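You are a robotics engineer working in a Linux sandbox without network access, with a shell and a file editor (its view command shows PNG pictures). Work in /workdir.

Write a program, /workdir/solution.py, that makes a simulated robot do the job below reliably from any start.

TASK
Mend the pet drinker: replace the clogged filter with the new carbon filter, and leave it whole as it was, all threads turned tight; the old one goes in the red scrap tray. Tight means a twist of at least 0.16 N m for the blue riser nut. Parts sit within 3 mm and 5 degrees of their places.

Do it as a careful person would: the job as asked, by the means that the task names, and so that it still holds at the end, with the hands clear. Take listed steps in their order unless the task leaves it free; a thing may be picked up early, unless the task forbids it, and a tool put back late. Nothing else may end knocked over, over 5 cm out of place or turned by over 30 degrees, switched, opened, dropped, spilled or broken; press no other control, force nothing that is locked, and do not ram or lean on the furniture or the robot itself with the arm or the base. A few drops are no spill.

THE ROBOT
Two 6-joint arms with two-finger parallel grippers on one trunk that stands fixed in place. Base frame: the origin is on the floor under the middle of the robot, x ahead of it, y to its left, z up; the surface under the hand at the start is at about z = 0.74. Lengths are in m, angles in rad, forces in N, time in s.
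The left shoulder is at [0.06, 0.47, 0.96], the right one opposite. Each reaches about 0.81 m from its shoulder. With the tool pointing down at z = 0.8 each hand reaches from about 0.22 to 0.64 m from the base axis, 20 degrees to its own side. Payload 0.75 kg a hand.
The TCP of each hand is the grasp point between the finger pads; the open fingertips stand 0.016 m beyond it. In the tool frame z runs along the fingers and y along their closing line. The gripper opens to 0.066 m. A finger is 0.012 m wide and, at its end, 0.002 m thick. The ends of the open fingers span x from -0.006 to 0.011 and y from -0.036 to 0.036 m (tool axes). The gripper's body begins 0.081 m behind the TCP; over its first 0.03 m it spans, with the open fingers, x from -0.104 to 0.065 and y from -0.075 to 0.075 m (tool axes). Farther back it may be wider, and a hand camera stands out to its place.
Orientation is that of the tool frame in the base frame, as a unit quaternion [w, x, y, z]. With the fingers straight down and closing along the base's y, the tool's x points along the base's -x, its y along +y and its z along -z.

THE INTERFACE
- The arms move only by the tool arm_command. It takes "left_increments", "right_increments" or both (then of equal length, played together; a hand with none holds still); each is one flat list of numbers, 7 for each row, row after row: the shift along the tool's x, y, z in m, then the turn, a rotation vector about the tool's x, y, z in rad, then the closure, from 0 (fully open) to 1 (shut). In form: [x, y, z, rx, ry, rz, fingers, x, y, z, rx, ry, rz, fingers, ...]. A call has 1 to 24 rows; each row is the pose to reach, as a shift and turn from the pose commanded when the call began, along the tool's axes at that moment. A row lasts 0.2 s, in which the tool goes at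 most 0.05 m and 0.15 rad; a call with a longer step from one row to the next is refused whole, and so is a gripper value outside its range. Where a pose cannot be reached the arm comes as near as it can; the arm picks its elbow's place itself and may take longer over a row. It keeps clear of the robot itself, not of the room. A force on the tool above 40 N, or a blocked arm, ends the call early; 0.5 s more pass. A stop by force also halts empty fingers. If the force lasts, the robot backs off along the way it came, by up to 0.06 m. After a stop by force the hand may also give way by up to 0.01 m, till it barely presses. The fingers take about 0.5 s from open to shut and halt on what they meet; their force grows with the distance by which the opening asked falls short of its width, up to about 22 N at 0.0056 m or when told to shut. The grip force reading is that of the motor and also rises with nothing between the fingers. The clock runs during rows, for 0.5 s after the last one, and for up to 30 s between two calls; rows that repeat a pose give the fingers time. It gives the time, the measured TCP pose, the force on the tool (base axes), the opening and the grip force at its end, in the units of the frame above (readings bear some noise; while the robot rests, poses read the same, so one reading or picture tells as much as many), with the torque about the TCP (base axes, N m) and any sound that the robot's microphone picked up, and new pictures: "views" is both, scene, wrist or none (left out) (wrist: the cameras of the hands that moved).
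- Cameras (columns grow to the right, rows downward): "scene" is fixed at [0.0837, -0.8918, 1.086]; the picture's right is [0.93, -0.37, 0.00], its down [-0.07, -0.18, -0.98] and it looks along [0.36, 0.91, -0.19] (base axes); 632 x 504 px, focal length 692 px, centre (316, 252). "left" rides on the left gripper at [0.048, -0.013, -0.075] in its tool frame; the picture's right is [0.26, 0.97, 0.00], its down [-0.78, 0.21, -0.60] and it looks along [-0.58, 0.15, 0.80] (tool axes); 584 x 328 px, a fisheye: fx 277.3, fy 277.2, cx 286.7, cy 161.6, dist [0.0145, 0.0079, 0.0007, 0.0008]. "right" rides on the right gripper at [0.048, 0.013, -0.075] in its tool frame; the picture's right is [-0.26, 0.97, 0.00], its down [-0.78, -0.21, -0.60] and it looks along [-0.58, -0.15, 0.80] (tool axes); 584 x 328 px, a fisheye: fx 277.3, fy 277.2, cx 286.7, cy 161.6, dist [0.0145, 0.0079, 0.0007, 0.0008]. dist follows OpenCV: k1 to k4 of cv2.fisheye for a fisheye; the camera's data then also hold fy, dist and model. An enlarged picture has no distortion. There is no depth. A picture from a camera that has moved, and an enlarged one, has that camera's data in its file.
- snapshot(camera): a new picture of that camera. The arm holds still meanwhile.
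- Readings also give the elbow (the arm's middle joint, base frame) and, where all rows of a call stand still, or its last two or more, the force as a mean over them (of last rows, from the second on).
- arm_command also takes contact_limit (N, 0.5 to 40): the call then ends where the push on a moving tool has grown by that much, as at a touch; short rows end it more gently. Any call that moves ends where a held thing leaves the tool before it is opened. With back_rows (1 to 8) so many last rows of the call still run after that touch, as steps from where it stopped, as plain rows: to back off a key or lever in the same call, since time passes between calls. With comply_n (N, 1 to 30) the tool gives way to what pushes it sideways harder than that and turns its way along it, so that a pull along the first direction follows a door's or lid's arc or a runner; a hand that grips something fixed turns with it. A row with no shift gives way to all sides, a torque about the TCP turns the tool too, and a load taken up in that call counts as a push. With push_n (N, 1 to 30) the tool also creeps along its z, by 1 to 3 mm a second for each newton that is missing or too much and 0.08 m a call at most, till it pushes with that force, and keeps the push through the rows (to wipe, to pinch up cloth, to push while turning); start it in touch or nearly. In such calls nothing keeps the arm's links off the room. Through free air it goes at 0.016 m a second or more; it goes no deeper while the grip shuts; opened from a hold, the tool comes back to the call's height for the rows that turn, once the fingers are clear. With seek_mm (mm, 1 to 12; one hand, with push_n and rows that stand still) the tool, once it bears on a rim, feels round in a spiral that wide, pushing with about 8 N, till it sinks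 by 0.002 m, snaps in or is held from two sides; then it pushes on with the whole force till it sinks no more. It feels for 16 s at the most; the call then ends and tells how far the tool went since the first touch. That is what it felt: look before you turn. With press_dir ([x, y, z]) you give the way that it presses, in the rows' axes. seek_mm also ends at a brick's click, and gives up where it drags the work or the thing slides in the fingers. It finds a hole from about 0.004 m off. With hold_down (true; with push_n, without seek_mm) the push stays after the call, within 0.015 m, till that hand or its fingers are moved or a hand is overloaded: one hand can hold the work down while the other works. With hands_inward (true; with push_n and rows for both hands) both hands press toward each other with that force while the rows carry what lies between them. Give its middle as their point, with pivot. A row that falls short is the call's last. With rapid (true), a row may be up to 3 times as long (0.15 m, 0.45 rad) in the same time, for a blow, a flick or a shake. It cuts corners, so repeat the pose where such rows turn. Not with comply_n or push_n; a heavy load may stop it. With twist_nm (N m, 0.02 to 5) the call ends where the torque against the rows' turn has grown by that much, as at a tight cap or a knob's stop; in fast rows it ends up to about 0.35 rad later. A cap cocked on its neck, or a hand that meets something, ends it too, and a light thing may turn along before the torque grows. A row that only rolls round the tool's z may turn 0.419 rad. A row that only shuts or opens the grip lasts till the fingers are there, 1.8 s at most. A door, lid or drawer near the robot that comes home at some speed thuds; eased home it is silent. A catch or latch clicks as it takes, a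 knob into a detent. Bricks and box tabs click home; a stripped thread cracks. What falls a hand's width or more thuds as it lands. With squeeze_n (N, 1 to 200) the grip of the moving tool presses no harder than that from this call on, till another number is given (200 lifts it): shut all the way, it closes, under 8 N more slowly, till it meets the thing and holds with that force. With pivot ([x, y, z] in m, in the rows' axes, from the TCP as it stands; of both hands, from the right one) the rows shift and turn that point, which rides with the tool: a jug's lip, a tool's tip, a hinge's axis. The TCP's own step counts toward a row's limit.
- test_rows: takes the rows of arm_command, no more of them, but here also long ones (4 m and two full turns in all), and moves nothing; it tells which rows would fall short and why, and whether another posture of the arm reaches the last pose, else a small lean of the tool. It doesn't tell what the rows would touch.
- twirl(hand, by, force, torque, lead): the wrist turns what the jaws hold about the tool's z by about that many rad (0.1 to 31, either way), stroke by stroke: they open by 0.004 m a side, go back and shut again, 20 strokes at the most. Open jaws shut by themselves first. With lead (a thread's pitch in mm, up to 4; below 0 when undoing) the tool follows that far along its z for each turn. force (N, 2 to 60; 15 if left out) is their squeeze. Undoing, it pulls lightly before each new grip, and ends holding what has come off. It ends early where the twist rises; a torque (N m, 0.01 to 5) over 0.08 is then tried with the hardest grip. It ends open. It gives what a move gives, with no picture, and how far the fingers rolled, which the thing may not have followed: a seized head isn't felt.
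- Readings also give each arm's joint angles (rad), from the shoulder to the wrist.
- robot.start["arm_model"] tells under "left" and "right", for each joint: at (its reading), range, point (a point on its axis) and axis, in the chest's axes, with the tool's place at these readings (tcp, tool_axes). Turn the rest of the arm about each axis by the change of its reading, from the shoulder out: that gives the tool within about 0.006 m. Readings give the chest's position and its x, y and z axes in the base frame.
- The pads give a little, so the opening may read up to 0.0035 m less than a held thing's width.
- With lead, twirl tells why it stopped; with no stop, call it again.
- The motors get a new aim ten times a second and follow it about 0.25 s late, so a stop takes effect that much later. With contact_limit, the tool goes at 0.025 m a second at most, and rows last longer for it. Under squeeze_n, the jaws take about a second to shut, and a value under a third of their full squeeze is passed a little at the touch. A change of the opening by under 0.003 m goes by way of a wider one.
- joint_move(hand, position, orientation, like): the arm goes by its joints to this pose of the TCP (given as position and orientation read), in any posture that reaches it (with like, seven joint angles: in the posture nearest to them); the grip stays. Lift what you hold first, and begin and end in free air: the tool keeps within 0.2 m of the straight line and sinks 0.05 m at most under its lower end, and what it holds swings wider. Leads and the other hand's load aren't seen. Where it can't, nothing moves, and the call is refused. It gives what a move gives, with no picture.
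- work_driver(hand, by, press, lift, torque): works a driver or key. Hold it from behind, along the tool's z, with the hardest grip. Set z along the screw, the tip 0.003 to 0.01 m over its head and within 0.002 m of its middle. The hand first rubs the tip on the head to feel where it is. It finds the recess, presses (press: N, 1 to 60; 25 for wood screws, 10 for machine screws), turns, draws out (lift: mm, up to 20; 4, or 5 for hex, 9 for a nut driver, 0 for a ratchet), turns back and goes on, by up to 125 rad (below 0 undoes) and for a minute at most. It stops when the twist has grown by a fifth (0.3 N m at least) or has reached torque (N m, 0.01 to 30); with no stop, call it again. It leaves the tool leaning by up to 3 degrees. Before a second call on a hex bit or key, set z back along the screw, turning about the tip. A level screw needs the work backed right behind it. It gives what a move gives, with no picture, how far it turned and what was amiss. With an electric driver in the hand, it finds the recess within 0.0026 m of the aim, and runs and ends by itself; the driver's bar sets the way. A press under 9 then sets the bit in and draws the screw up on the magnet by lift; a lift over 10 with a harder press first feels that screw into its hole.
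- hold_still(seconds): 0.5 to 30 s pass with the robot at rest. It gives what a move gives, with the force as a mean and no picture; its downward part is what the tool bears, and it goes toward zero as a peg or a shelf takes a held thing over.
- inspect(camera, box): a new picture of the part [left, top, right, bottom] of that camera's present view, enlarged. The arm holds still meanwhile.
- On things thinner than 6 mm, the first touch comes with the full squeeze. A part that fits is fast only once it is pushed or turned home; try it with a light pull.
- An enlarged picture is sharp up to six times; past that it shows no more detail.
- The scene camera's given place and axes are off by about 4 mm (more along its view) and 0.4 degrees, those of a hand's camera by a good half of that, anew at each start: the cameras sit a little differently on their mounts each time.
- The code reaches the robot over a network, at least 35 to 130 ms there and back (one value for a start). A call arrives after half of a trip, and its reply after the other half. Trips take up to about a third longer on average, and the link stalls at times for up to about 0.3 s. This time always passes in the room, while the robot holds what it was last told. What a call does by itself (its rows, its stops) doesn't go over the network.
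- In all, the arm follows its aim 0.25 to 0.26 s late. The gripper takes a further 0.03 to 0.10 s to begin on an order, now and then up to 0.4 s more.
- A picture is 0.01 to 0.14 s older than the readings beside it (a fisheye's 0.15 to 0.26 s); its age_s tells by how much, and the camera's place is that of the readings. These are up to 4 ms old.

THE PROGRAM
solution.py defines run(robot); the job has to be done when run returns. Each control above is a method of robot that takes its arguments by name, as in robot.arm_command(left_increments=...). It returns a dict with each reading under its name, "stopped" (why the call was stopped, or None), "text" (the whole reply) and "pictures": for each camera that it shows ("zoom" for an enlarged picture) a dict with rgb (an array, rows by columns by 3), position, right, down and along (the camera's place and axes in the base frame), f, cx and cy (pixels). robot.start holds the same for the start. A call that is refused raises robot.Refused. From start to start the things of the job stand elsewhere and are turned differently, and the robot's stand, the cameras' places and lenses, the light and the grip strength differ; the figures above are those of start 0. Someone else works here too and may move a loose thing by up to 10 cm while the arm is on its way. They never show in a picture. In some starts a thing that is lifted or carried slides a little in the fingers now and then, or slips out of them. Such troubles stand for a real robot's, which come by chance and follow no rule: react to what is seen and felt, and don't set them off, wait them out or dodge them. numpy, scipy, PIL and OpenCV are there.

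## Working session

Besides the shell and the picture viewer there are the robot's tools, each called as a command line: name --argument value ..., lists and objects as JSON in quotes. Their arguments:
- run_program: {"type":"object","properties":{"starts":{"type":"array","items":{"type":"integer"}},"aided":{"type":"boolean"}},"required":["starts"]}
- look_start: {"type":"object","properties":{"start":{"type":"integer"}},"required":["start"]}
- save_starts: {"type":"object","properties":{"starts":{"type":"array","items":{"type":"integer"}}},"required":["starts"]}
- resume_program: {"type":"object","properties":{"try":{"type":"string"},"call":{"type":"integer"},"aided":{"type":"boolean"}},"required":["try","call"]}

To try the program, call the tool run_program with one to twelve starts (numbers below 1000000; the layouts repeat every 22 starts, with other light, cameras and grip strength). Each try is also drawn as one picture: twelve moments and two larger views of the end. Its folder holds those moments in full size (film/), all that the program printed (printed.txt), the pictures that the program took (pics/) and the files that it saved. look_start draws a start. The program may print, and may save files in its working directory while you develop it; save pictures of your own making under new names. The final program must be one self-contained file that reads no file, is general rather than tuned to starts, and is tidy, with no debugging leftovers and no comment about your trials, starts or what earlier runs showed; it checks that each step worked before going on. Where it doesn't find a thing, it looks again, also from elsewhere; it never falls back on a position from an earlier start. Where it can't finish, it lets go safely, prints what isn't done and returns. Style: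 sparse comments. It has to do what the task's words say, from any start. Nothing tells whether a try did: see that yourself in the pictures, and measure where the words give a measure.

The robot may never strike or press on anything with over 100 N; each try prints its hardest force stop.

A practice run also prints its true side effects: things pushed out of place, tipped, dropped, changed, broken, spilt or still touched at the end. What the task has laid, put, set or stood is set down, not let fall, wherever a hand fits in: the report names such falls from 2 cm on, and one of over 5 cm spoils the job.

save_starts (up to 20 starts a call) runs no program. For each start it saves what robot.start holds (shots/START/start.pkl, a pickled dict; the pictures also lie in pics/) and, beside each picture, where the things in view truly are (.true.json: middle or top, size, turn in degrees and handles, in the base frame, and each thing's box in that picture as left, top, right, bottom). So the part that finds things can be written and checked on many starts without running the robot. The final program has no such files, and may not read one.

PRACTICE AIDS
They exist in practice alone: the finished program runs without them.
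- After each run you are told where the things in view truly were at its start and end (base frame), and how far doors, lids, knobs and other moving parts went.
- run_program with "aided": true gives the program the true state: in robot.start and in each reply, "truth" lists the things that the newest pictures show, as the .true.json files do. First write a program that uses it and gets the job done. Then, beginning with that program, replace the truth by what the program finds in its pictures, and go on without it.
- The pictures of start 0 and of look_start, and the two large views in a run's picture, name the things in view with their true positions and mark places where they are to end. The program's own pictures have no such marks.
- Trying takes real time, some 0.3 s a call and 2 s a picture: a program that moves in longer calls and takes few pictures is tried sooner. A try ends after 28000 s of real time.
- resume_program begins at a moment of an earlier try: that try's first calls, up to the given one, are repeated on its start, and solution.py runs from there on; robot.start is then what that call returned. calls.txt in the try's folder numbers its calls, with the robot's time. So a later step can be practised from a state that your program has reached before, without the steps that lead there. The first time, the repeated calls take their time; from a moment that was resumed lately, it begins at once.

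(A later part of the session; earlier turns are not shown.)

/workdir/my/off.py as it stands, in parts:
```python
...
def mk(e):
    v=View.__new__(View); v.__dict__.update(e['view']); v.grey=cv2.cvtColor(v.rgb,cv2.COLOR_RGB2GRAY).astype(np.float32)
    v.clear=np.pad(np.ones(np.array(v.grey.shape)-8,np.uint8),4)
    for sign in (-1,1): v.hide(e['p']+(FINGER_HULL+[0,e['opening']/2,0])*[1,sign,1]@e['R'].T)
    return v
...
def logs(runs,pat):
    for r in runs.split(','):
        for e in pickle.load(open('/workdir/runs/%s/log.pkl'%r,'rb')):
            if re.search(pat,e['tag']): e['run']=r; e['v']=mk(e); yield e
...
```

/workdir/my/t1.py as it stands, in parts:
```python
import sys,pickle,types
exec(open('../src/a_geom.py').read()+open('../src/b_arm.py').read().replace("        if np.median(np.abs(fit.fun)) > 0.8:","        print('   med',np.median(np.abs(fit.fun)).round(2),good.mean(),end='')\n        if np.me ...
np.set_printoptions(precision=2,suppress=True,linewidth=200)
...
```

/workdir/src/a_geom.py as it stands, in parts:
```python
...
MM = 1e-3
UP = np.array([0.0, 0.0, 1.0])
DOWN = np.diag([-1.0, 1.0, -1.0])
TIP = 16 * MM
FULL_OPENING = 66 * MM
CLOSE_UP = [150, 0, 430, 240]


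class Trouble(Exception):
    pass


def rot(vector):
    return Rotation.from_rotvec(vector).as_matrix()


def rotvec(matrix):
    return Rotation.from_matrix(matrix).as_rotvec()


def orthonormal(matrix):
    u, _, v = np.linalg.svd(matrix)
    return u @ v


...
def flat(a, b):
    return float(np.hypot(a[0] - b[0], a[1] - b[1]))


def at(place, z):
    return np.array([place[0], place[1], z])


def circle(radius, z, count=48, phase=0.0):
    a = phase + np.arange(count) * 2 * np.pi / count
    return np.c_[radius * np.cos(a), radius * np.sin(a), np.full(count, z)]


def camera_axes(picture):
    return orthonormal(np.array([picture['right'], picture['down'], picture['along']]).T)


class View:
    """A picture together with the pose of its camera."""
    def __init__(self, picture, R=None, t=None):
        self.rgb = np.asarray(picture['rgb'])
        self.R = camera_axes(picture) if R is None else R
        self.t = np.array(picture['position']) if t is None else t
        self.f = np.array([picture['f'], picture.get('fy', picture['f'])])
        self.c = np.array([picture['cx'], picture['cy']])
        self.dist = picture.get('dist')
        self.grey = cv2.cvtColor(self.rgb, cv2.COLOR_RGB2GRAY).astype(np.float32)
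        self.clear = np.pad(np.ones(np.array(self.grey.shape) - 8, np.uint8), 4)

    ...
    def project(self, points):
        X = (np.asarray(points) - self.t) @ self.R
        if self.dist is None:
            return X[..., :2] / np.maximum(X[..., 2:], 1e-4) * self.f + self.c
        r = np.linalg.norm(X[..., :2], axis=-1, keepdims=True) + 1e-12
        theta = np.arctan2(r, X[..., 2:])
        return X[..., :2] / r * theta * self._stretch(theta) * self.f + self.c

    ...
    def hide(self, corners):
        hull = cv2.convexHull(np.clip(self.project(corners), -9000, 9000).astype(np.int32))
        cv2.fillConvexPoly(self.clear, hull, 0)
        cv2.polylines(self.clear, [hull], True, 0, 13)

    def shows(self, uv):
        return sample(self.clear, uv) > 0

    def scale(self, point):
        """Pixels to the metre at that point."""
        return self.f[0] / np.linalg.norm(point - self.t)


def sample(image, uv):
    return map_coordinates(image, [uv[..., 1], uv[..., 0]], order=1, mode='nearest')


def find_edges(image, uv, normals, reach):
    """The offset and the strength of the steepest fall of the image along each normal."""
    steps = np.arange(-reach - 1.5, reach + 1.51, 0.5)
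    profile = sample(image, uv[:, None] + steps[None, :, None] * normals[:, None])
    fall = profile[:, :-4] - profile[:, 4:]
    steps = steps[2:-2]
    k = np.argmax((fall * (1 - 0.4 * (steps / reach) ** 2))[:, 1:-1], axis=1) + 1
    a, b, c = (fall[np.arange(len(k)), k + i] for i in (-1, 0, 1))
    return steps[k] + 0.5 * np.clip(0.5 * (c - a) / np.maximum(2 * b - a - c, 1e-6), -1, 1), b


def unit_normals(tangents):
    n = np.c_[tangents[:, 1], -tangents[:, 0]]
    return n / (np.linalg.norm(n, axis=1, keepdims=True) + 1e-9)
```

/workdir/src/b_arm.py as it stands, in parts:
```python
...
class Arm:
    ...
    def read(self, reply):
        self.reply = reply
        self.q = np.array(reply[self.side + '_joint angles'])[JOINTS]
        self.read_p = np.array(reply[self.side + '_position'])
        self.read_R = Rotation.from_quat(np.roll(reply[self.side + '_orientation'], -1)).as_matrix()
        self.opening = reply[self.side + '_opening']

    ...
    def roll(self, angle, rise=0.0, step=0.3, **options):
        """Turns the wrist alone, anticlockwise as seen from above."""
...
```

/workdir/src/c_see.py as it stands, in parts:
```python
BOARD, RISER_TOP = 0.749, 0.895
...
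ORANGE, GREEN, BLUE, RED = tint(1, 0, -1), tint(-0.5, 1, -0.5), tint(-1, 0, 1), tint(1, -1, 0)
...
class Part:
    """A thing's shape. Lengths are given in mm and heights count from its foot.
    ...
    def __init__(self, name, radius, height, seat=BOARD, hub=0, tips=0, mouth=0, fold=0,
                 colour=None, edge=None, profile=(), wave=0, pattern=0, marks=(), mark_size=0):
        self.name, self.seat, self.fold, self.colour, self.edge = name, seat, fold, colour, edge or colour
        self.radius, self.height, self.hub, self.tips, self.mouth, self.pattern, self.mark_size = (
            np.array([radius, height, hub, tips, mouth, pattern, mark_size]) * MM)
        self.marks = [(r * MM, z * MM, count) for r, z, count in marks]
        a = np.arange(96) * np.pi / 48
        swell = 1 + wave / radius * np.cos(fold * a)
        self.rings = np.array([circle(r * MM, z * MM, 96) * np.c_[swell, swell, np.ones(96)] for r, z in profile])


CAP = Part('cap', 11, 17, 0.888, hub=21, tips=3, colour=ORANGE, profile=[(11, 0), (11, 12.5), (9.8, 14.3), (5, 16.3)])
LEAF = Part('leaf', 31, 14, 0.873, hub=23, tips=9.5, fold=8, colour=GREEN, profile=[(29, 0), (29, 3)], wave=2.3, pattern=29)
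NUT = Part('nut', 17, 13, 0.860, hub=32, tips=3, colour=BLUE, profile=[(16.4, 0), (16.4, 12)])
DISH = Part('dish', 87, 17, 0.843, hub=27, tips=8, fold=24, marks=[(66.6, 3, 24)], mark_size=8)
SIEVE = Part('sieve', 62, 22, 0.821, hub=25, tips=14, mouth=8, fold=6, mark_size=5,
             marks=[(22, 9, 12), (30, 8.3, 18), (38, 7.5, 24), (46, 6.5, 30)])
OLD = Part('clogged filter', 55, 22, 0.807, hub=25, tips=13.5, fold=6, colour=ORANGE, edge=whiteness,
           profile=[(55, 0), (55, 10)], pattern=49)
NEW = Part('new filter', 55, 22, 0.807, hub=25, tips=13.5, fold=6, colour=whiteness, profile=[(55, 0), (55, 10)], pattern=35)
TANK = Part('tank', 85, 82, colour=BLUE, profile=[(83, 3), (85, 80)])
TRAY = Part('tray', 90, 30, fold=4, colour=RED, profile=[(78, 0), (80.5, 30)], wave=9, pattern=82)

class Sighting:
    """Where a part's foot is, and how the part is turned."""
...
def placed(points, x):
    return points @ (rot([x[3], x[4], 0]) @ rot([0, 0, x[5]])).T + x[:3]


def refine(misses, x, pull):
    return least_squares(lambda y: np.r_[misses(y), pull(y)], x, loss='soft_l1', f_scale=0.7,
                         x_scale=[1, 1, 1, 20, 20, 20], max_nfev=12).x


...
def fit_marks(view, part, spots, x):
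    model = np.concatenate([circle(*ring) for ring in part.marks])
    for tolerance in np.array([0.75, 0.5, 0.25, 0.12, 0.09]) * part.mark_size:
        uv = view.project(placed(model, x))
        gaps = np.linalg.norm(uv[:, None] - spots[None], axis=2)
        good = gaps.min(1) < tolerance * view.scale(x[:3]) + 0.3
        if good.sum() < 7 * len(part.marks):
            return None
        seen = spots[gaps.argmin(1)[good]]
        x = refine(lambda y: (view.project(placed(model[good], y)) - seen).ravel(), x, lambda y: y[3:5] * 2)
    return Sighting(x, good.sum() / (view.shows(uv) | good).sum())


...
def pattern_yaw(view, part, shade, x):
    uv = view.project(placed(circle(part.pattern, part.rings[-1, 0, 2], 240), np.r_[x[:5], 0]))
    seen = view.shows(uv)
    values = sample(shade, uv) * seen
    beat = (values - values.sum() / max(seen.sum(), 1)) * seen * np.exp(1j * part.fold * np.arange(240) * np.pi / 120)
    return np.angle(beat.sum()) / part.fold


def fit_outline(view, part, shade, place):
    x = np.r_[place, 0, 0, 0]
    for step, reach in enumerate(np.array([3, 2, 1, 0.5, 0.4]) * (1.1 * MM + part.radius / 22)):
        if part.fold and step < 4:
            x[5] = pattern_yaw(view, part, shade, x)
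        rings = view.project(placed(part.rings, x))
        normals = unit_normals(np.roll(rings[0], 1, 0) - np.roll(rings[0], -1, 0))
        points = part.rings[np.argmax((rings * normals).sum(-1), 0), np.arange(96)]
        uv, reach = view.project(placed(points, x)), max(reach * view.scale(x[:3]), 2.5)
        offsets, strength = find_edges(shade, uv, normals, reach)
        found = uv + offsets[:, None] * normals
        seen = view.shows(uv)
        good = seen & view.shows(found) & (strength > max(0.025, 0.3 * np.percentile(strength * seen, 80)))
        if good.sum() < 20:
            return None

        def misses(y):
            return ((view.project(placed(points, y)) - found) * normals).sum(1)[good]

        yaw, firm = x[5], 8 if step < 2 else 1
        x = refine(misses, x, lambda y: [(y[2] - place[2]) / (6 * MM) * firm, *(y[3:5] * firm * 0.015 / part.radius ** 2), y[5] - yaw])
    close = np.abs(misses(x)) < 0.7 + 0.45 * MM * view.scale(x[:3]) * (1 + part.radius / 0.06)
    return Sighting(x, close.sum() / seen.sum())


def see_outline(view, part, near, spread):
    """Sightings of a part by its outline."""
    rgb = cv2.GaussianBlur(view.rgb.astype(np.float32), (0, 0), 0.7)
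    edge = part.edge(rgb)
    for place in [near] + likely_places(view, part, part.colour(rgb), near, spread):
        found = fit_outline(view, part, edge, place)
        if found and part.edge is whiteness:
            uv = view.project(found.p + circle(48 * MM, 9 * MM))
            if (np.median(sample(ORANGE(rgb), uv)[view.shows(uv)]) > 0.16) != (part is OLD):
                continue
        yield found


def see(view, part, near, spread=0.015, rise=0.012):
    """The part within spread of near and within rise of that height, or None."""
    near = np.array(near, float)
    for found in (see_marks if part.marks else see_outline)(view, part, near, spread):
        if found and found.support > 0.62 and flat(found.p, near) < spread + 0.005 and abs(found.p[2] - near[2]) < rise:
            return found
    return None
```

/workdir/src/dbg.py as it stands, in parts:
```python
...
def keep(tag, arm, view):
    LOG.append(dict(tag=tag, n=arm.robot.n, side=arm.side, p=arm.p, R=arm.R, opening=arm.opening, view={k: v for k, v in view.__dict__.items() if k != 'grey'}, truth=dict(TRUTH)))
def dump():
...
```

View /workdir/my/a.png

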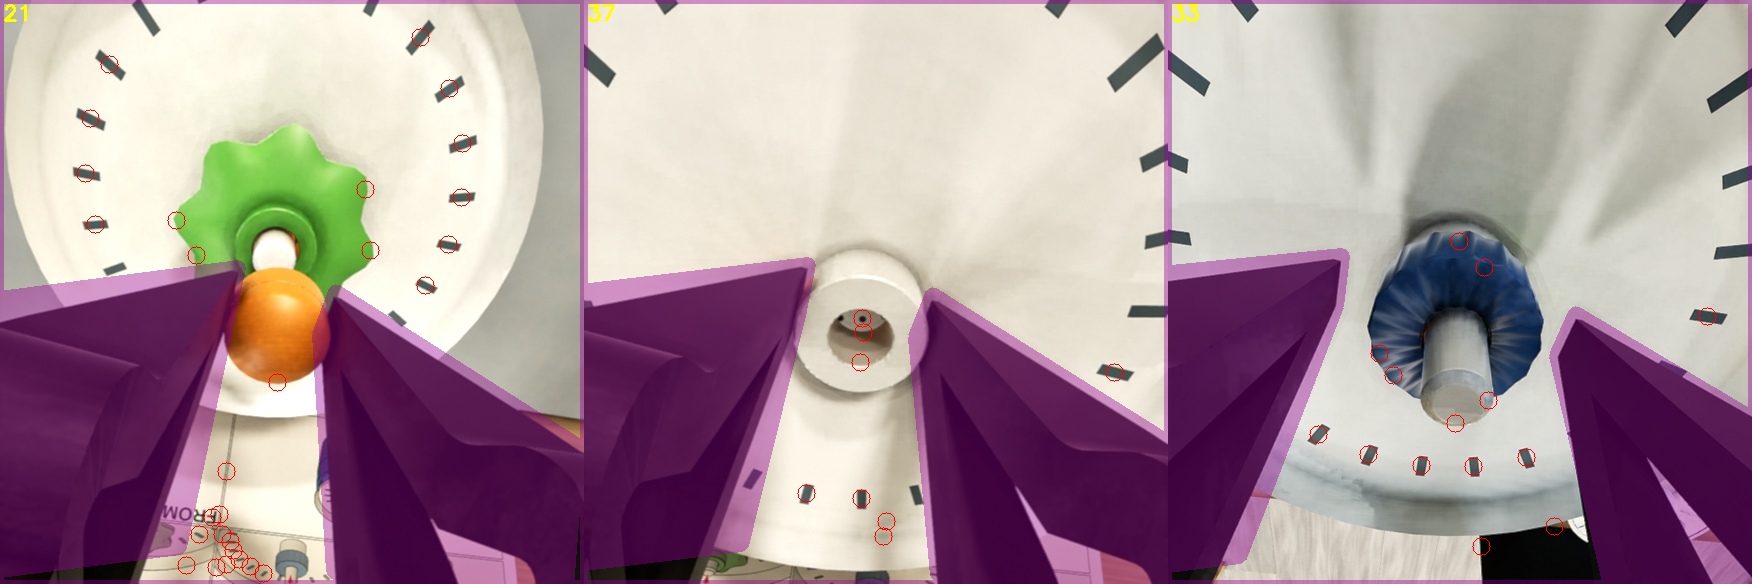

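```bash
cd /workdir && python3 - <<'E'
s=open('src/c_see.py').read()
s=s.replace("    return Sighting(x, good.sum() / (view.shows(uv) | good).sum())","""    around = placed(model[:, None] + circle(0.8 * part.mark_size, 0, 8), x)
    return Sighting(x, good.sum() / (view.shows(view.project(around)).all(1) | good).sum())""")
s=s.replace("TANK = Part('tank', 85, 82, colour=BLUE, profile=[(83, 3), (85, 80)])","TANK = Part('tank', 85, 85, colour=BLUE, profile=[(83, 3), (85, 85)])")
s=s.replace("profile=[(16.4, 0), (16.4, 12)]","profile=[(16.9, 0), (16.9, 12.5)]")
open('src/c_see.py','w').write(s)
E
cat > my/g5.py <<'E'
exec(open('my/off.py').read())
R='011_start6,009_start3,009_start12,008_start0,012_start6'
def show(part,pat,nearf,**kw):
  for e in logs(R,pat):
    if 'view' not in e or e['opening']<.01: continue
    near=nearf(e)
    if near is None: continue
    s=see(e['v'],part,near,**kw)
    print(e['run'],e['n'],e['tag'][-16:],part.name,s and ((s.p-near)*1e3,np.degrees(s.axis[:2]),round(s.support,2)))
def ondish(z):
    def f(e):
        d=see(e['v'],DISH,at(e['p'],.843))
        return d and d.p+d.axis*(z-.843)
    return f
show(CAP,'cap board$',lambda e:at(e['p'],BOARD))
show(CAP,'^cal',ondish(.888))
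show(CAP,'cap held',lambda e:e['p']-UP*.018)
show(LEAF,'^after orange',ondish(.873))
show(NUT,'^after green|^nut',ondish(.860),rise=.02)
show(NUT,'nut board$',lambda e:at(e['p'],BOARD))
show(TANK,'^after (wh|st|cl)|^low|^put (cl|st)',lambda e:at(e['p'],BOARD))
E
python3 my/g5.py | sed 's/array//g;s/np.float64//g;s/[()]//g'
```

```text
011_start6 22  spout cap board cap [-1.72, -0.51,  6.28], [ 0.12, -1.16], 1.0
009_start3 19  spout cap board cap [-3.87,  0.96,  2.25], [-0.03, -1.81], 1.0
009_start12 18  spout cap board cap [ 1.44, -7.94,  4.93], [ 0.04, -0.4 ], 1.0
008_start0 36  spout cap board cap [ 6.9 , -8.26,  2.68], [ 0.11, -0.35], 1.0
011_start6 9 cal cap [-2.08, -0.55,  4.44], [ 0.06, -0.13], 1.0
011_start6 16 e spout cap held cap [ 0.08,  0.3 , -0.93], [ 0.23, -0.19], 0.97
009_start3 13 e spout cap held cap [-1.88,  0.25, -0.33], [ 0.2 , -0.41], 0.98
009_start12 12 e spout cap held cap [-0.83,  0.45, -1.04], [ 0.26, -1.03], 1.0
008_start0 23 e spout cap held cap [-0.54,  0.23,  0.8 ], [ 0.27, -0.28], 0.97
011_start6 28 orange spout cap leaf [ 0.3 ,  0.37, -1.73], [0.18, 0.71], 0.98
009_start3 21 orange spout cap leaf [-0.21,  0.1 , -1.31], [0.67, 0.63], 0.99
009_start12 20 orange spout cap leaf [ 0.14,  0.17, -1.33], [0.51, 0.79], 0.98
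008_start0 38 orange spout cap leaf [ 0.46,  0.25, -1.87], [0.51, 0.67], 0.98
011_start6 48 green leaf spout nut [1.74, 0.21, 0.08], [-11.72,  -1.94], 0.92
011_start6 51 nut0 nut [-2.9 , -0.06, -2.3 ], [12.12, -0.27], 0.82
011_start6 58 nut1 nut None
011_start6 65 nut2 nut [-3.44, -0.01, -0.22], [0.44, 0.41], 0.66
011_start6 72 nut3 nut None
011_start6 78 nut4 nut [-3.09, -0.11,  3.48], [-0.07,  0.9 ], 0.68
011_start6 84 nut5 nut [-2.88, -0.23,  5.57], [-0.46,  1.71], 0.75
011_start6 94 nut6 nut [-0.37, -0.05, 10.13], [ 1.38, -0.06], 0.7
009_start3 39 green leaf spout nut [ 2.18,  0.32, -1.61], [-11.05,  -1.94], 0.94
009_start3 42 nut0 nut [-1.88, -0.16, -0.91], [10.74, -0.04], 0.69
009_start3 61 nut2 nut None
009_start3 72 nut3 nut None
009_start3 82 nut4 nut None
009_start3 90 nut5 nut None
009_start12 38 green leaf spout nut [ 2.44,  0.14, -2.1 ], [-11.7 ,  -0.77], 0.93
009_start12 41 nut0 nut [-2.68,  0.49, -1.96], [12.36, -2.46], 0.76
009_start12 53 nut1 nut None
009_start12 64 nut2 nut None
009_start12 86 nut4 nut None
008_start0 60 green leaf spout nut [ 0.65, -0.02,  0.39], [-6.32, -1.55], 0.83
008_start0 66 nutnear nut None
011_start6 110  riser nut board nut [ 4.92, -0.93,  2.62], [-0.  , -0.38], 1.0
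009_start3 106  riser nut board nut None
009_start12 114  riser nut board nut None
011_start6 140 te drinking dish tank [ 1.79, -0.97, -0.02], [-1.78,  0.73], 1.0
011_start6 160 steel hair sieve tank [ 1.7 , -1.17,  0.19], [-1.49,  0.99], 1.0
011_start6 180 r clogged filter tank [ 2.33, -1.12,  0.5 ], [-1.32,  0.59], 1.0
011_start6 185 low tank [0.75, 1.96, 0.59], [3.92, 2.  ], 0.94
012_start6 65 t clogged filter tank [ 3.33, -0.32,  1.88], [-1.64,  1.27], 1.0
012_start6 82 steel hair sieve tank [ 1.31, -1.04,  1.69], [-1.76,  1.23], 1.0
```

```bash
cd /workdir && python3 - <<'E'
s=open('src/a_geom.py').read()
s=s.replace('''    """The offset and the strength of the steepest fall of the image along each normal."""
    steps = np.arange(-reach - 1.5, reach + 1.51, 0.5)
    profile = sample(image, uv[:, None] + steps[None, :, None] * normals[:, None])
    fall = profile[:, :-4] - profile[:, 4:]
''','''    """The offset and the strength of the steepest fall (in colour: change) of the image along each normal."""
    steps = np.arange(-reach - 1.5, reach + 1.51, 0.5)
    lines = uv[:, None] + steps[None, :, None] * normals[:, None]
    profile = np.array([sample(channel, lines) for channel in cv2.split(image)])
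    fall = profile[..., :-4] - profile[..., 4:]
    fall = fall[0] if len(fall) == 1 else np.linalg.norm(fall, axis=0)
''')
open('src/a_geom.py','w').write(s)
s=open('src/c_see.py').read()
a=s.index("def fit_outline("); b=s.index("def see_outline(")
s=s[:a]+'''def fit_outline(view, part, shade, place):
    x = np.r_[place, 0, 0, 0]
    for step, reach in enumerate(np.array([3, 2, 1, 0.5, 0.4]) * (1.1 * MM + part.radius / 22)):
        if part.fold and step < 4:
            x[5] = pattern_yaw(view, part, shade, x)
        rings = view.project(placed(part.rings, x))
        normals = unit_normals(np.roll(rings[0], 1, 0) - np.roll(rings[0], -1, 0))
        points = part.rings[np.argmax((rings * normals).sum(-1), 0), np.arange(96)]
        uv = view.project(placed(points, x))
        offsets, strength = find_edges(shade, uv, normals, max(reach * view.scale(x[:3]), 2.5))
        found = uv + offsets[:, None] * normals
        found += find_edges(view.smooth, found, normals, 2)[0][:, None] * normals
        seen = view.shows(uv)
        good = seen & view.shows(found) & (strength > max(0.025, 0.3 * np.percentile(strength * seen, 80)))
        if good.sum() < 20:
            return None

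        def misses(y):
            return ((view.project(placed(points, y)) - found) * normals).sum(1)[good]

        firm = np.array([150, *part.upright * np.ones(2)]) * (8 if step < 2 else 1)
        x = refine(misses, x, lambda y, yaw=x[5]: np.r_[(y[2:5] - [place[2], 0, 0]) * firm, y[5] - yaw])
    close = np.abs(misses(x)) < 0.7 + 0.45 * MM * view.scale(x[:3]) * (1 + part.radius / 0.06)
    return Sighting(x, close.sum() / seen.sum())


'''+s[b:]
s=s.replace('''    return least_squares(lambda y: np.r_[misses(y), pull(y)], x, loss='soft_l1', f_scale=0.7,
                         x_scale=[1, 1, 1, 20, 20, 20], max_nfev=12).x''','''    """Least squares in which large misses count for little."""
    for _ in range(3):
        weight = 1 / np.hypot(1, misses(x) / max(0.7, 1.5 * np.median(np.abs(misses(x)))))
        x = least_squares(lambda y: np.r_[misses(y) * weight, pull(y)], x, x_scale=[1, 1, 1, 20, 20, 20], max_nfev=3).x
    return x''')
s=s.replace('''    rgb = cv2.GaussianBlur(view.rgb.astype(np.float32), (0, 0), 0.7)
    edge''','''    rgb = view.smooth
    edge''')
s=s.replace("pattern=0, marks=(), mark_size=0):\n        self.name, self.seat, self.fold, self.colour, self.edge = name, seat, fold, colour, edge or colour",
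"pattern=0, upright=5, marks=(), mark_size=0):\n        self.name, self.seat, self.fold, self.upright = name, seat, fold, upright\n        self.colour, self.edge = colour, edge or colour")
s=s.replace("tips=3, colour=ORANGE,","tips=3, upright=200, colour=ORANGE,").replace("tips=3, colour=BLUE,","tips=3, upright=200, colour=BLUE,").replace("85, 85, colour=BLUE","85, 85, upright=500, colour=BLUE").replace("30, fold=4,","30, fold=4, upright=300,")
open('src/c_see.py','w').write(s)
s=open('src/a_geom.py').read()
s=s.replace("        self.grey = cv2.cvt","        self.smooth = cv2.GaussianBlur(self.rgb.astype(np.float32), (0, 0), 0.7)\n        self.grey = cv2.cvt")
open('src/a_geom.py','w').write(s)
s=open('my/off.py').read()
s=s.replace("    v.clear=np.pad","    v.smooth=cv2.GaussianBlur(v.rgb.astype(np.float32),(0,0),.7); v.clear=np.pad")
open('my/off.py','w').write(s)
s=open('my/g5.py').read()
s=s.replace("        return d and d.p","        if d and z<.865: e['v'].hide(np.r_[circle(.007,.872),circle(.007,.896)]+at(d.p,0))\n        return d and d.p")
open('my/g5.py','w').write(s)
s=open('src/dbg.py').read()
s=s.replace("if k != 'grey'","if k not in ('grey', 'smooth', 'clear')")
open('src/dbg.py','w').write(s)
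E
python3 my/g5.py | sed 's/array//g;s/np.float64//g;s/[()]//g'
```

```text
011_start6 22  spout cap board cap [ 0.04, -0.17,  1.06], [ 0.01, -0.13], 1.0
009_start3 19  spout cap board cap [-3.15,  1.09, -0.14], [-0. , -0.1], 1.0
009_start12 18  spout cap board cap [ 3.12, -7.76,  0.03], [-0.02,  0.1 ], 1.0
008_start0 36  spout cap board cap [ 8.28, -8.14, -1.48], [-0.  , -0.05], 1.0
011_start6 9 cal cap [-0.1 , -0.03, -0.19], [-0.01, -0.03], 0.92
011_start6 16 e spout cap held cap [ 0.74,  0.33, -1.73], [ 0.01, -0.  ], 0.95
009_start3 13 e spout cap held cap [-1.44,  0.32, -0.76], [ 0.02, -0.03], 0.95
009_start12 12 e spout cap held cap [-0.45,  0.29, -1.39], [ 0.02, -0.05], 0.98
008_start0 23 e spout cap held cap [-0.2 ,  0.21,  0.54], [ 0.02, -0.02], 0.98
011_start6 28 orange spout cap leaf [ 0.13,  0.36, -0.9 ], [0.62, 0.58], 0.98
009_start3 21 orange spout cap leaf [-0.33,  0.11, -0.65], [0.83, 0.32], 0.99
009_start12 20 orange spout cap leaf [ 0.02,  0.16, -0.73], [0.48, 0.56], 0.98
008_start0 38 orange spout cap leaf [ 0.27,  0.27, -0.93], [0.64, 0.36], 0.98
011_start6 48 green leaf spout nut [ 1.76,  0.38, -2.56], [-0.05, -0.07], 0.88
011_start6 51 nut0 nut [-1.84,  0.03, -2.3 ], [ 0.07, -0.01], 0.85
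011_start6 58 nut1 nut [-1.89, -0.02,  0.16], [0.06, 0.05], 0.73
011_start6 65 nut2 nut [-2.43,  0.03,  1.32], [ 0.07, -0.03], 0.77
011_start6 72 nut3 nut [-2.29, -0.  ,  3.25], [0.06, 0.01], 0.73
011_start6 78 nut4 nut [-2.15, -0.04,  5.  ], [ 0.08, -0.02], 0.69
011_start6 84 nut5 nut [-2.21, -0.1 ,  6.73], [0.08, 0.03], 0.76
011_start6 94 nut6 nut [-0.33, -0.12, 10.26], [0.01, 0.01], 0.7
009_start3 39 green leaf spout nut [ 1.59,  0.43, -2.31], [-0.05, -0.03], 0.88
009_start3 42 nut0 nut [-1.79, -0.21, -1.9 ], [0.05, 0.1 ], 0.85
009_start3 61 nut2 nut [ 0.22, -0.51,  3.76], [-0.05,  0.03], 0.69
009_start3 72 nut3 nut None
009_start3 82 nut4 nut None
009_start3 90 nut5 nut None
009_start12 38 green leaf spout nut [ 1.55,  0.31, -2.14], [-0.05, -0.03], 0.92
009_start12 41 nut0 nut [-1.48,  0.22, -1.59], [0.07, 0.05], 0.76
009_start12 53 nut1 nut [-0.1 , -0.16,  2.27], [0.08, 0.14], 0.72
009_start12 64 nut2 nut [-0.66,  0.08,  2.99], [ 0.05, -0.01], 0.63
009_start12 86 nut4 nut None
008_start0 60 green leaf spout nut [ 1.7 ,  0.45, -2.98], [-0.05, -0.03], 0.91
008_start0 66 nutnear nut None
011_start6 110  riser nut board nut [ 5.07, -0.88,  1.7 ], [ 0.01, -0.05], 0.97
009_start3 106  riser nut board nut None
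009_start12 114  riser nut board nut None
011_start6 140 te drinking dish tank [-0.02,  0.44,  0.53], [-0.02, -0.  ], 0.98
011_start6 160 steel hair sieve tank [0.21, 0.39, 0.29], [-0.01, -0.  ], 1.0
011_start6 180 r clogged filter tank [ 0.98, -0.1 ,  0.45], [-0., -0.], 1.0
011_start6 185 low tank [0.22, 0.54, 1.13], [ 0., -0.], 0.97
012_start6 65 t clogged filter tank [1.71, 2.25, 1.12], [-0.01, -0.  ], 1.0
012_start6 82 steel hair sieve tank [-0.26,  1.32,  0.7 ], [-0.02, -0.  ], 1.0
```

```bash
cd /workdir && sed -i 's/profile=\[(16.9, 0), (16.9, 12.5)\]/profile=[(16.6, 0), (16.6, 12.5)]/; s/close = np.abs(misses(x)) < .*/close = np.abs(misses(x)) < 0.7 + (0.7 * MM + part.radius \/ 200) * view.scale(x[:3])/' src/c_see.py && cat > my/g6.py <<'E'
exec(open('my/off.py').read())
import json,glob
for k in range(22):
    st=pickle.load(open('shots/%d/start.pkl'%k,'rb')); T={}
    for f in glob.glob('shots/%d/pics/*.true.json'%k):
        for t in json.load(open(f))['things']: T[t['name']]=t
    c=np.array(T['pet drinker tank']['centre']); f=np.array(T['carbon filter']['centre']) if 'carbon filter' in T else None
    tr=T.get('red scrap tray')
    print(k,c[:2],'filter',None if f is None else ((f-c)[:2],'L %.2f R %.2f'%(flat(f,(.06,.47)),flat(f,(.06,-.47)))),'tray',tr and (np.array(tr['centre'])-c)[:2],'L',np.array(st['left_position']),'R',np.array(st['right_position']), T.get('pet drinker leaflet',{}).get('size'))
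for e in logs('012_start6','side wide'):
    for n,part in {'blue':NUT,'white':DISH,'steel':SIEVE,'clogged':OLD}.items():
        if e['tag'].startswith(n):
            near=e['p']-UP*(TIP+part.tips); s=see(e['v'],part,near); print(part.name,s and ((s.p-near)*1e3,np.degrees(s.axis[:2]),s.support))
            if part is not NUT: s=see(e['v'],TANK,at(e['p']-[0,.08,0],BOARD)); print('  tank',s and (s.p*1e3,s.support))
E
python3 my/g6.py | sed 's/array//g;s/np.float64//g;s/[()]//g'
```

```text
0 [0.43 0.05] filter [-0.15, -0.21], 'L 0.67 R 0.38' tray [ 0.04 -0.31] L [0.28 0.08 1.07] R [ 0.31 -0.16  1.1 ] None
1 [0.43 0.15] filter [ 0.02, -0.14], 'L 0.60 R 0.61' tray [ 0.04 -0.31] L [0.3  0.18 1.07] R [ 0.35 -0.05  1.  ] [0.42, 0.193, 0.265]
2 [0.43 0.1 ] filter [-0.13, -0.11], 'L 0.53 R 0.52' tray [ 0.04 -0.31] L [0.35 0.23 1.06] R [ 0.33 -0.13  1.  ] [0.42, 0.193, 0.265]
3 [0.48 0.2 ] filter [-0.17, -0.16], 'L 0.49 R 0.57' tray [ 0.05 -0.31] L [0.34 0.3  1.08] R [ 0.28 -0.04  1.05] None
4 [0.43 0.05] filter [-0.18, -0.17], 'L 0.61 R 0.41' tray [ 0.04 -0.31] L [0.34 0.09 1.  ] R [ 0.4  -0.22  1.  ] [0.42, 0.193, 0.265]
5 [0.48 0.15] filter [-0.16, -0.26], 'L 0.63 R 0.45' tray [ 0.05 -0.31] L [0.29 0.2  1.1 ] R [ 0.34 -0.09  1.  ] None
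6 [0.43 0.15] filter [-0.15, -0.23], 'L 0.59 R 0.44' tray [ 0.04 -0.31] L [0.36 0.21 1.04] R [ 0.33 -0.12  1.  ] [0.42, 0.193, 0.265]
7 [0.43 0.05] filter [-0.11, -0.14], 'L 0.62 R 0.46' tray [ 0.04 -0.31] L [0.28 0.09 1.08] R [ 0.33 -0.13  1.  ] [0.42, 0.193, 0.265]
8 [0.48 0.15] filter [-0.09, -0.16], 'L 0.58 R 0.57' tray [ 0.05 -0.31] L [0.3  0.19 1.11] R [ 0.33 -0.12  1.  ] None
9 [0.53 0.2 ] filter [-0.15, -0.24], 'L 0.60 R 0.54' tray [ 0.04 -0.31] L [0.33 0.26 1.04] R [ 0.29 -0.03  1.05] None
10 [0.48 0.1 ] filter [-0.14, -0.22], 'L 0.65 R 0.45' tray [ 0.05 -0.31] L [0.38 0.18 1.  ] R [ 0.32 -0.14  1.05] [0.42, 0.193, 0.265]
11 [0.43 0.1 ] filter [-0.16, -0.18], 'L 0.59 R 0.44' tray [ 0.04 -0.31] L [0.37 0.2  1.  ] R [ 0.33 -0.13  1.  ] [0.42, 0.193, 0.265]
12 [0.43 0.05] filter [-0.13, -0.2 ], 'L 0.67 R 0.40' tray [ 0.04 -0.31] L [0.34 0.09 1.  ] R [ 0.32 -0.15  1.02] [0.42, 0.193, 0.265]
13 [0.53 0.15] filter [-0.15, -0.15], 'L 0.57 R 0.57' tray [ 0.04 -0.31] L [0.35 0.23 1.03] R [ 0.28 -0.09  1.06] None
14 [0.48 0.2 ] filter [-0.11, -0.25], 'L 0.60 R 0.52' tray [ 0.05 -0.31] L [0.32 0.27 1.11] R [ 0.29 -0.03  1.05] None
15 [0.43 0.05] filter [-0.12, -0.12], 'L 0.59 R 0.48' tray [ 0.04 -0.31] L [0.33 0.12 1.  ] R [ 0.38 -0.18  1.  ] [0.42, 0.193, 0.265]
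16 [0.43 0.2 ] filter [-0.11, -0.12], 'L 0.47 R 0.61' tray [ 0.04 -0.31] L [0.34 0.24 1.1 ] R [ 0.28 -0.05  1.07] [0.42, 0.193, 0.265]
17 [0.48 0.1 ] filter [-0.13, -0.2 ], 'L 0.64 R 0.47' tray [ 0.05 -0.31] L [0.31 0.18 1.07] R [ 0.34 -0.11  1.  ] None
18 [0.43 0.15] filter [ 0.01, -0.15], 'L 0.60 R 0.61' tray [ 0.04 -0.31] L [0.31 0.18 1.1 ] R [ 0.35 -0.05  1.  ] [0.42, 0.193, 0.265]
19 [0.53 0.15] filter [-0.16, -0.09], 'L 0.51 R 0.61' tray [ 0.04 -0.31] L [0.36 0.21 1.02] R [ 0.34 -0.08  1.  ] None
20 [0.43 0.05] filter [-0.13, -0.1 ], 'L 0.57 R 0.48' tray [ 0.04 -0.31] L [0.32 0.14 1.  ] R [ 0.33 -0.13  1.03] [0.42, 0.193, 0.265]
21 [0.48 0.1 ] filter [-0.15, -0.21], 'L 0.64 R 0.45' tray [ 0.05 -0.31] L [0.33 0.13 1.03] R [ 0.34 -0.1   1.04] None
clogged filter [-0.74,  0.2 , -0.95], [-0.66, -0.11], 0.8235294117647058
  tank None
sieve [1.36, 0.66, 2.48], [-1.28, -1.38], 1.0
  tank None
dish [-0.55,  0.4 , -2.43], [-0.63, -0.69], 1.0
  tank None
nut [ 3.81, -0.15,  1.19], [ 0.03, -0.  ], 0.8507462686567164
```

```bash
cd /workdir && python3 - <<'E'
import pickle,numpy as np
st=pickle.load(open('shots/0/start.pkl','rb')); print(np.round(st['arm_model']['left']['range'],2).tolist()); print(np.round(st['arm_model']['right']['range'],2).tolist())
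E
cat > src/b_arm.py <<'E'


JOINTS = [0, 1, 3, 4, 5, 6]
PLAY = np.array([5, 12, 7, 2, 3, 4]) * 1e-3
# Outline of the fingertips in the left hand's camera, from each finger's inner face, in mm.
FINGER_EDGES = {
    -1: [((10.25, -7.3, 3.6), (10.25, -3.3, 7.3)), ((7.0, 0, 16), (-0.2, 0, 16)), ((-1.9, 0, 14), (-3.45, 0, -3))],
    1: [((10.25, 2.6, 7.6), (10.25, 7.3, 4.15)), ((-0.2, 0, 16), (7.0, 0, 16)), ((-5.15, 0, -1.5), (-2.05, 0, 14))],
}
FINGER_HULL = np.array([(9, 0, 16), (-2, 0, 16), (10.5, 0, 10), (10.5, 36, -23), (-7, 0, -40), (-7, 30, -50)]) * MM


def hand_points(opening):
    """Points on the underside of the hand, in the tool frame."""
    body = [(x, y, -81) for x in np.linspace(-104, 65, 9) for y in np.linspace(-75, 75, 8)]
    camera = [(x, y, -68) for x in (40, 65) for y in (-25, 0, 25)]
    fingers = [(x, side * (opening / MM / 2 + 3 + min(42, 0.68 * up)), 16 - up)
               for x in (-6, 11) for side in (-1, 1) for up in range(0, 90, 10)]
    return np.array(body + camera + fingers + [(0, 0, 16)]) * MM


def posture(yaw=0.0, lean=0.0):
    """The tool pointing down, turned by yaw, with its fingers leaning forward."""
    return rot([0, 0, yaw]) @ rot([0, -lean, 0]) @ DOWN


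class Arm:
    """One arm, moved in corrected coordinates and with the joints' friction allowed for."""

    def __init__(self, robot, side):
        self.robot, self.side = robot, side
        start = robot.start
        model = start['arm_model'][side]
        chest = np.array(start['chest position'])
        self.zero = np.array(model['at'])[JOINTS]
        self.limits = np.array(model['range'])[JOINTS]
        self.points = np.array(model['point'])[JOINTS] + chest
        self.axes = np.array(model['axis'])[JOINTS]
        self.axes /= np.linalg.norm(self.axes, axis=1, keepdims=True)
        self.home = np.array(model['tcp']) + chest, orthonormal(np.array(model['tool_axes']).T)
        self.shoulder = self.points[1]
        self.turn_error, self.shift_error = np.eye(3), np.zeros(3)
        self.closure, self.held, self.foot, self.mounted = 0.0, None, None, False
        self.read(start)
        self.aim = self.q.copy()
        picture = start['pictures'][side]
        self.camera_R = self.read_R.T @ camera_axes(picture)
        self.camera_t = self.read_R.T @ (picture['position'] - self.read_p)
        self.lens = View(picture, self.camera_R, self.camera_t)

    def read(self, reply):
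        self.stopped, self.text = reply['stopped'], reply['text']
        self.q = np.array(reply[self.side + '_joint angles'])[JOINTS]
        self.read_p = np.array(reply[self.side + '_position'])
        self.read_R = Rotation.from_quat(np.roll(reply[self.side + '_orientation'], -1)).as_matrix()
        self.opening = reply[self.side + '_opening']
        self.push, self.twist = reply[self.side + '_ft_force'][2], reply[self.side + '_ft_torque'][2]

    @property
    def p(self):
        return self.read_p + self.shift_error

    @property
    def R(self):
        return self.turn_error @ self.read_R

    @property
    def yaw(self):
        return float(np.arctan2(-self.R[0, 1], self.R[1, 1]))

    def forward(self, q):
        R, t, axes, points = np.eye(3), np.zeros(3), [], []
        for axis, point, turn in zip(self.axes, self.points, rot(self.axes * (q - self.zero)[:, None])):
            axes.append(R @ axis)
            points.append(R @ point + t)
            t, R = t + R @ (point - turn @ point), R @ turn
        p = R @ self.home[0] + t
        return p, R @ self.home[1], np.r_[np.cross(axes, p - np.array(points)).T, np.array(axes).T]

    def joints_for(self, p, R, q):
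        p, R = p - self.shift_error, self.turn_error.T @ R
        low, high = self.limits[:, 0] + 0.03, self.limits[:, 1] - 0.03
        low[2] = 0.25
        weight = np.array([1, 1, 1, 0.1, 0.1, 0.1])
        for _ in range(25):
            p1, R1, J = self.forward(q)
            error, J = np.r_[p - p1, rotvec(R @ R1.T)] * weight, J * weight[:, None]
            if np.abs(error).max() < 2e-5:
                break
            damped = J.T @ J + 2e-5 * np.eye(6)
            step = np.linalg.solve(damped, J.T @ error)
            stuck = ((q <= low) & (step < 0)) | ((q >= high) & (step > 0))
            step = np.linalg.solve(damped + np.diag(1e3 * stuck), J.T @ error)
            q = np.clip(q + step * min(1, 0.3 / np.abs(step).max()), low, high)
        return q

    def reaches(self, p, R):
        q = self.joints_for(p, R, self.zero)
        p1, R1, _ = self.forward(q)
        return q[2] > 0.5 and np.linalg.norm(p1 + self.shift_error - p) < MM and np.linalg.norm(rotvec(self.turn_error @ R1 @ R.T)) < 0.01

    def command(self, rows, **options):
        self.read(self.robot.arm_command(**{self.side + '_increments': [float(x) for x in np.ravel(rows)]}, **options))
        if self.stopped:
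            self.aim = self.q.copy()
        if self.held and (self.opening < self.held.hub - 6 * MM or 'left the tool' in (self.stopped or '')):
            part, self.held = self.held, None
            raise Setback(f'the {part.name} slipped out of the fingers')

    def send(self, aims, closure=None, **options):
        """Plays joint aims as rows of arm_command."""
        self.closure = self.closure if closure is None else closure
        for first in range(0, len(aims), 24):
            p0, R0, _ = self.forward(self.aim)
            poses = [self.forward(q) for q in aims[first:first + 24]]
            self.aim = aims[first:first + 24][-1].copy()
            self.command([[*(R0.T @ (p - p0)), *rotvec(R0.T @ R), self.closure] for p, R, _ in poses], **options)
            if self.stopped:
                return

    def follow(self, path, closure=None, touching=False, **options):
        """Runs along joint positions; each joint's aim leads it by its friction."""
        before, last, aim = self.q.copy(), self.q, self.aim.copy()
        way, aims = np.zeros(6), []
        for q in path:
            going = np.abs(q - last) > 7e-4
            way = np.where(going, np.sign(q - last), way)
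            last = np.where(going, q, last)
            goal = np.where(way == 0, aim, last + way * PLAY)
            (p0, R0, _), (p1, R1, _) = self.forward(aim), self.forward(goal)
            count = int(max(np.linalg.norm(p1 - p0) / 0.045, np.linalg.norm(rotvec(R1 @ R0.T)) / 0.14)) + 1
            aims += [aim + (goal - aim) * (k + 1) / count for k in range(count)]
            aim = goal
        self.send(aims + [aim], closure, **options)
        if touching:
            return
        if self.stopped:
            raise Setback(f'the {self.side} hand met something')
        moved = (self.q - before) * way > 2.5e-3
        likely = np.where(moved, self.q + way * PLAY, np.clip(self.aim, self.q - PLAY, self.q + PLAY))
        self.aim += (likely - self.aim) * (0.9 if np.abs(last - before).max() > 0.1 else 0.6)

    def move(self, *poses, step=0.03, **options):
        """Goes along straight lines through the poses."""
        q, path = self.q, []
        p0, R0, _ = self.forward(q)
        offset = p0 - self.read_p
        p0, R0 = self.p, self.turn_error @ R0
        for p1, R1 in poses:
            turn = rotvec(R1 @ R0.T)
            count = int(max(np.linalg.norm(p1 - p0) / step, np.linalg.norm(turn) / 0.12)) + 1
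            for k in np.arange(1, count + 1) / count:
                q = self.joints_for(p0 + (p1 - p0) * k + offset, rot(turn * k) @ R0, q)
                path.append(q)
            p0, R0 = p1, R1
        self.follow(path, **options)

    def settle(self, p, R, across=0.8 * MM, height=1.5 * MM):
        """Small corrections, for which the hand may lean a little."""
        weight = 1 / np.array([0.3 * MM, 0.3 * MM, 0.5 * height, 0.015, 0.015, 0.01])
        firmness = np.diag(1 / np.array([3e-3, 3e-3, 3e-3, 0.01, 0.015, 0.05]) ** 2)
        for _ in range(6):
            error = np.r_[p - self.p, rotvec(R @ self.R.T)]
            if np.hypot(*error[:2]) < across and abs(error[2]) < height and np.abs(error[3:]).max() < 0.025:
                return
            if np.linalg.norm(error[:3]) > 4 * MM or np.abs(error[3:]).max() > 0.04:
                self.move((p, R))
                continue
            error[2] *= abs(error[2]) > height
            J = self.forward(self.q)[2] * weight[:, None]
            self.follow([self.q + np.linalg.solve(J.T @ J + firmness, J.T @ (error * weight))])

    def roll(self, angle, rise=0.0, step=0.3, **options):
        """Turns the wrist alone, anticlockwise as seen from above."""
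        count = int(abs(angle) / step) + 1
        p, R, _ = self.forward(self.aim)
        self.aim = self.joints_for(p + self.shift_error - R[:, 2] * rise, self.turn_error @ R, self.aim)
        self.aim[5] += angle
        self.command([[0, 0, -rise * k, 0, 0, -angle * k, self.closure] for k in np.r_[np.arange(1, count + 1) / count, 1]], **options)

    def open(self, opening):
        self.held = None
        self.send([self.aim], float(np.clip(1 - opening / FULL_OPENING, 0, 1)))

    def grasp(self, part):
        self.open(0)
        if abs(self.opening - part.hub) > 3 * MM:
            raise Setback(f'the fingers did not close on the {part.name}')
        self.held = part

    def view_of(self, picture):
        view = View(picture, self.R @ self.camera_R, self.p + self.R @ self.camera_t)
        for sign in (-1, 1):
            view.hide(self.p + (FINGER_HULL + [0, self.opening / 2, 0]) * [1, sign, 1] @ self.R.T)
        return view

    def picture(self, box):
        return self.robot.inspect(camera=self.side, box=[int(x) for x in box])['pictures']['zoom']

    def look(self, toward=None):
        box = np.array(WIDE)
        if toward is not None:
            column = self.lens.project(self.R.T @ (toward - self.p))[0]
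            box[[0, 2]] += int(np.clip(column - box[[0, 2]].mean(), -box[0], self.lens.grey.shape[1] - box[2]))
        return self.view_of(self.picture(box))

    def level(self, found, z):
        """Corrects the readings by a part that is known to lie level at the height z."""
        fix = rot(np.cross(found.axis, UP))
        p = self.p + fix @ (found.p - self.p)
        self.turn_error = fix @ self.turn_error
        self.shift_error[2] += z - p[2]
        return at(p, z)

    def find_mount(self):
        """Finds the camera's place on the hand from the open fingertips in its picture."""
        if self.mounted:
            return
        mirror = np.array([1, 1 if self.side == 'left' else -1, 1])
        view = View(self.picture(CLOSE_UP), self.camera_R, self.camera_t)
        points, ahead = [], []
        for sign, edges in FINGER_EDGES.items():
            for a, b in np.array(edges) * MM + [0, sign * self.opening / 2, 0]:
                points += [(a + (b - a) * k) * mirror for k in np.linspace(0, 1, 10)]
                ahead += [(b - a) * mirror * 0.01] * 10
        points = np.array(points)
        normals = unit_normals(view.project(points + ahead) - view.project(points)) * mirror[1]
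        dark = -np.log(cv2.GaussianBlur(view.grey, (0, 0), 0.8) + 60)
        shifts = np.mgrid[-7:7.1:0.5, -7:7.1:0.5, -4:4.1:1].reshape(3, -1).T * MM
        uv = view.project(points - shifts[:, None])
        shift = shifts[np.argmax((sample(dark, uv - 3 * normals) - sample(dark, uv + 3 * normals)).sum(1))]
        for reach in (5, 3):
            uv = view.project(points - shift)
            offsets, strength = find_edges(-view.grey, uv, normals, reach)
            good = strength > 12
            if good.mean() < 0.7:
                return
            found = uv + offsets[:, None] * normals
            fit = least_squares(lambda s: ((view.project(points - s * MM) - found) * normals).sum(1)[good],
                                shift / MM, loss='soft_l1', f_scale=0.5)
            shift = fit.x * MM
        if np.median(np.abs(fit.fun)) < 0.8:
            self.camera_t, self.mounted = self.camera_t + shift, True
E
python3 - <<'E'
s=open('/workdir/src/a_geom.py').read()
s=s.replace("CLOSE_UP = [150, 0, 430, 240]\n","CLOSE_UP, WIDE = [150, 0, 430, 240], [110, 0, 470, 230]\n")
s=s.replace('''class Trouble(Exception):
    pass
''','''class Trouble(Exception):
    """The job cannot go on."""


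class Setback(Trouble):
    """A step went wrong and may be tried again."""
''')
open('/workdir/src/a_geom.py','w').write(s)
E
```

```text
[[-3.05, 3.05], [-1.82, 1.22], [0.0, 0.0], [0.03, 3.11], [-3.05, 3.05], [-1.83, 2.2], [-3.05, 3.05]]
[[-3.05, 3.05], [-1.82, 1.22], [0.0, 0.0], [0.03, 3.11], [-3.05, 3.05], [-1.83, 2.2], [-3.05, 3.05]]
```

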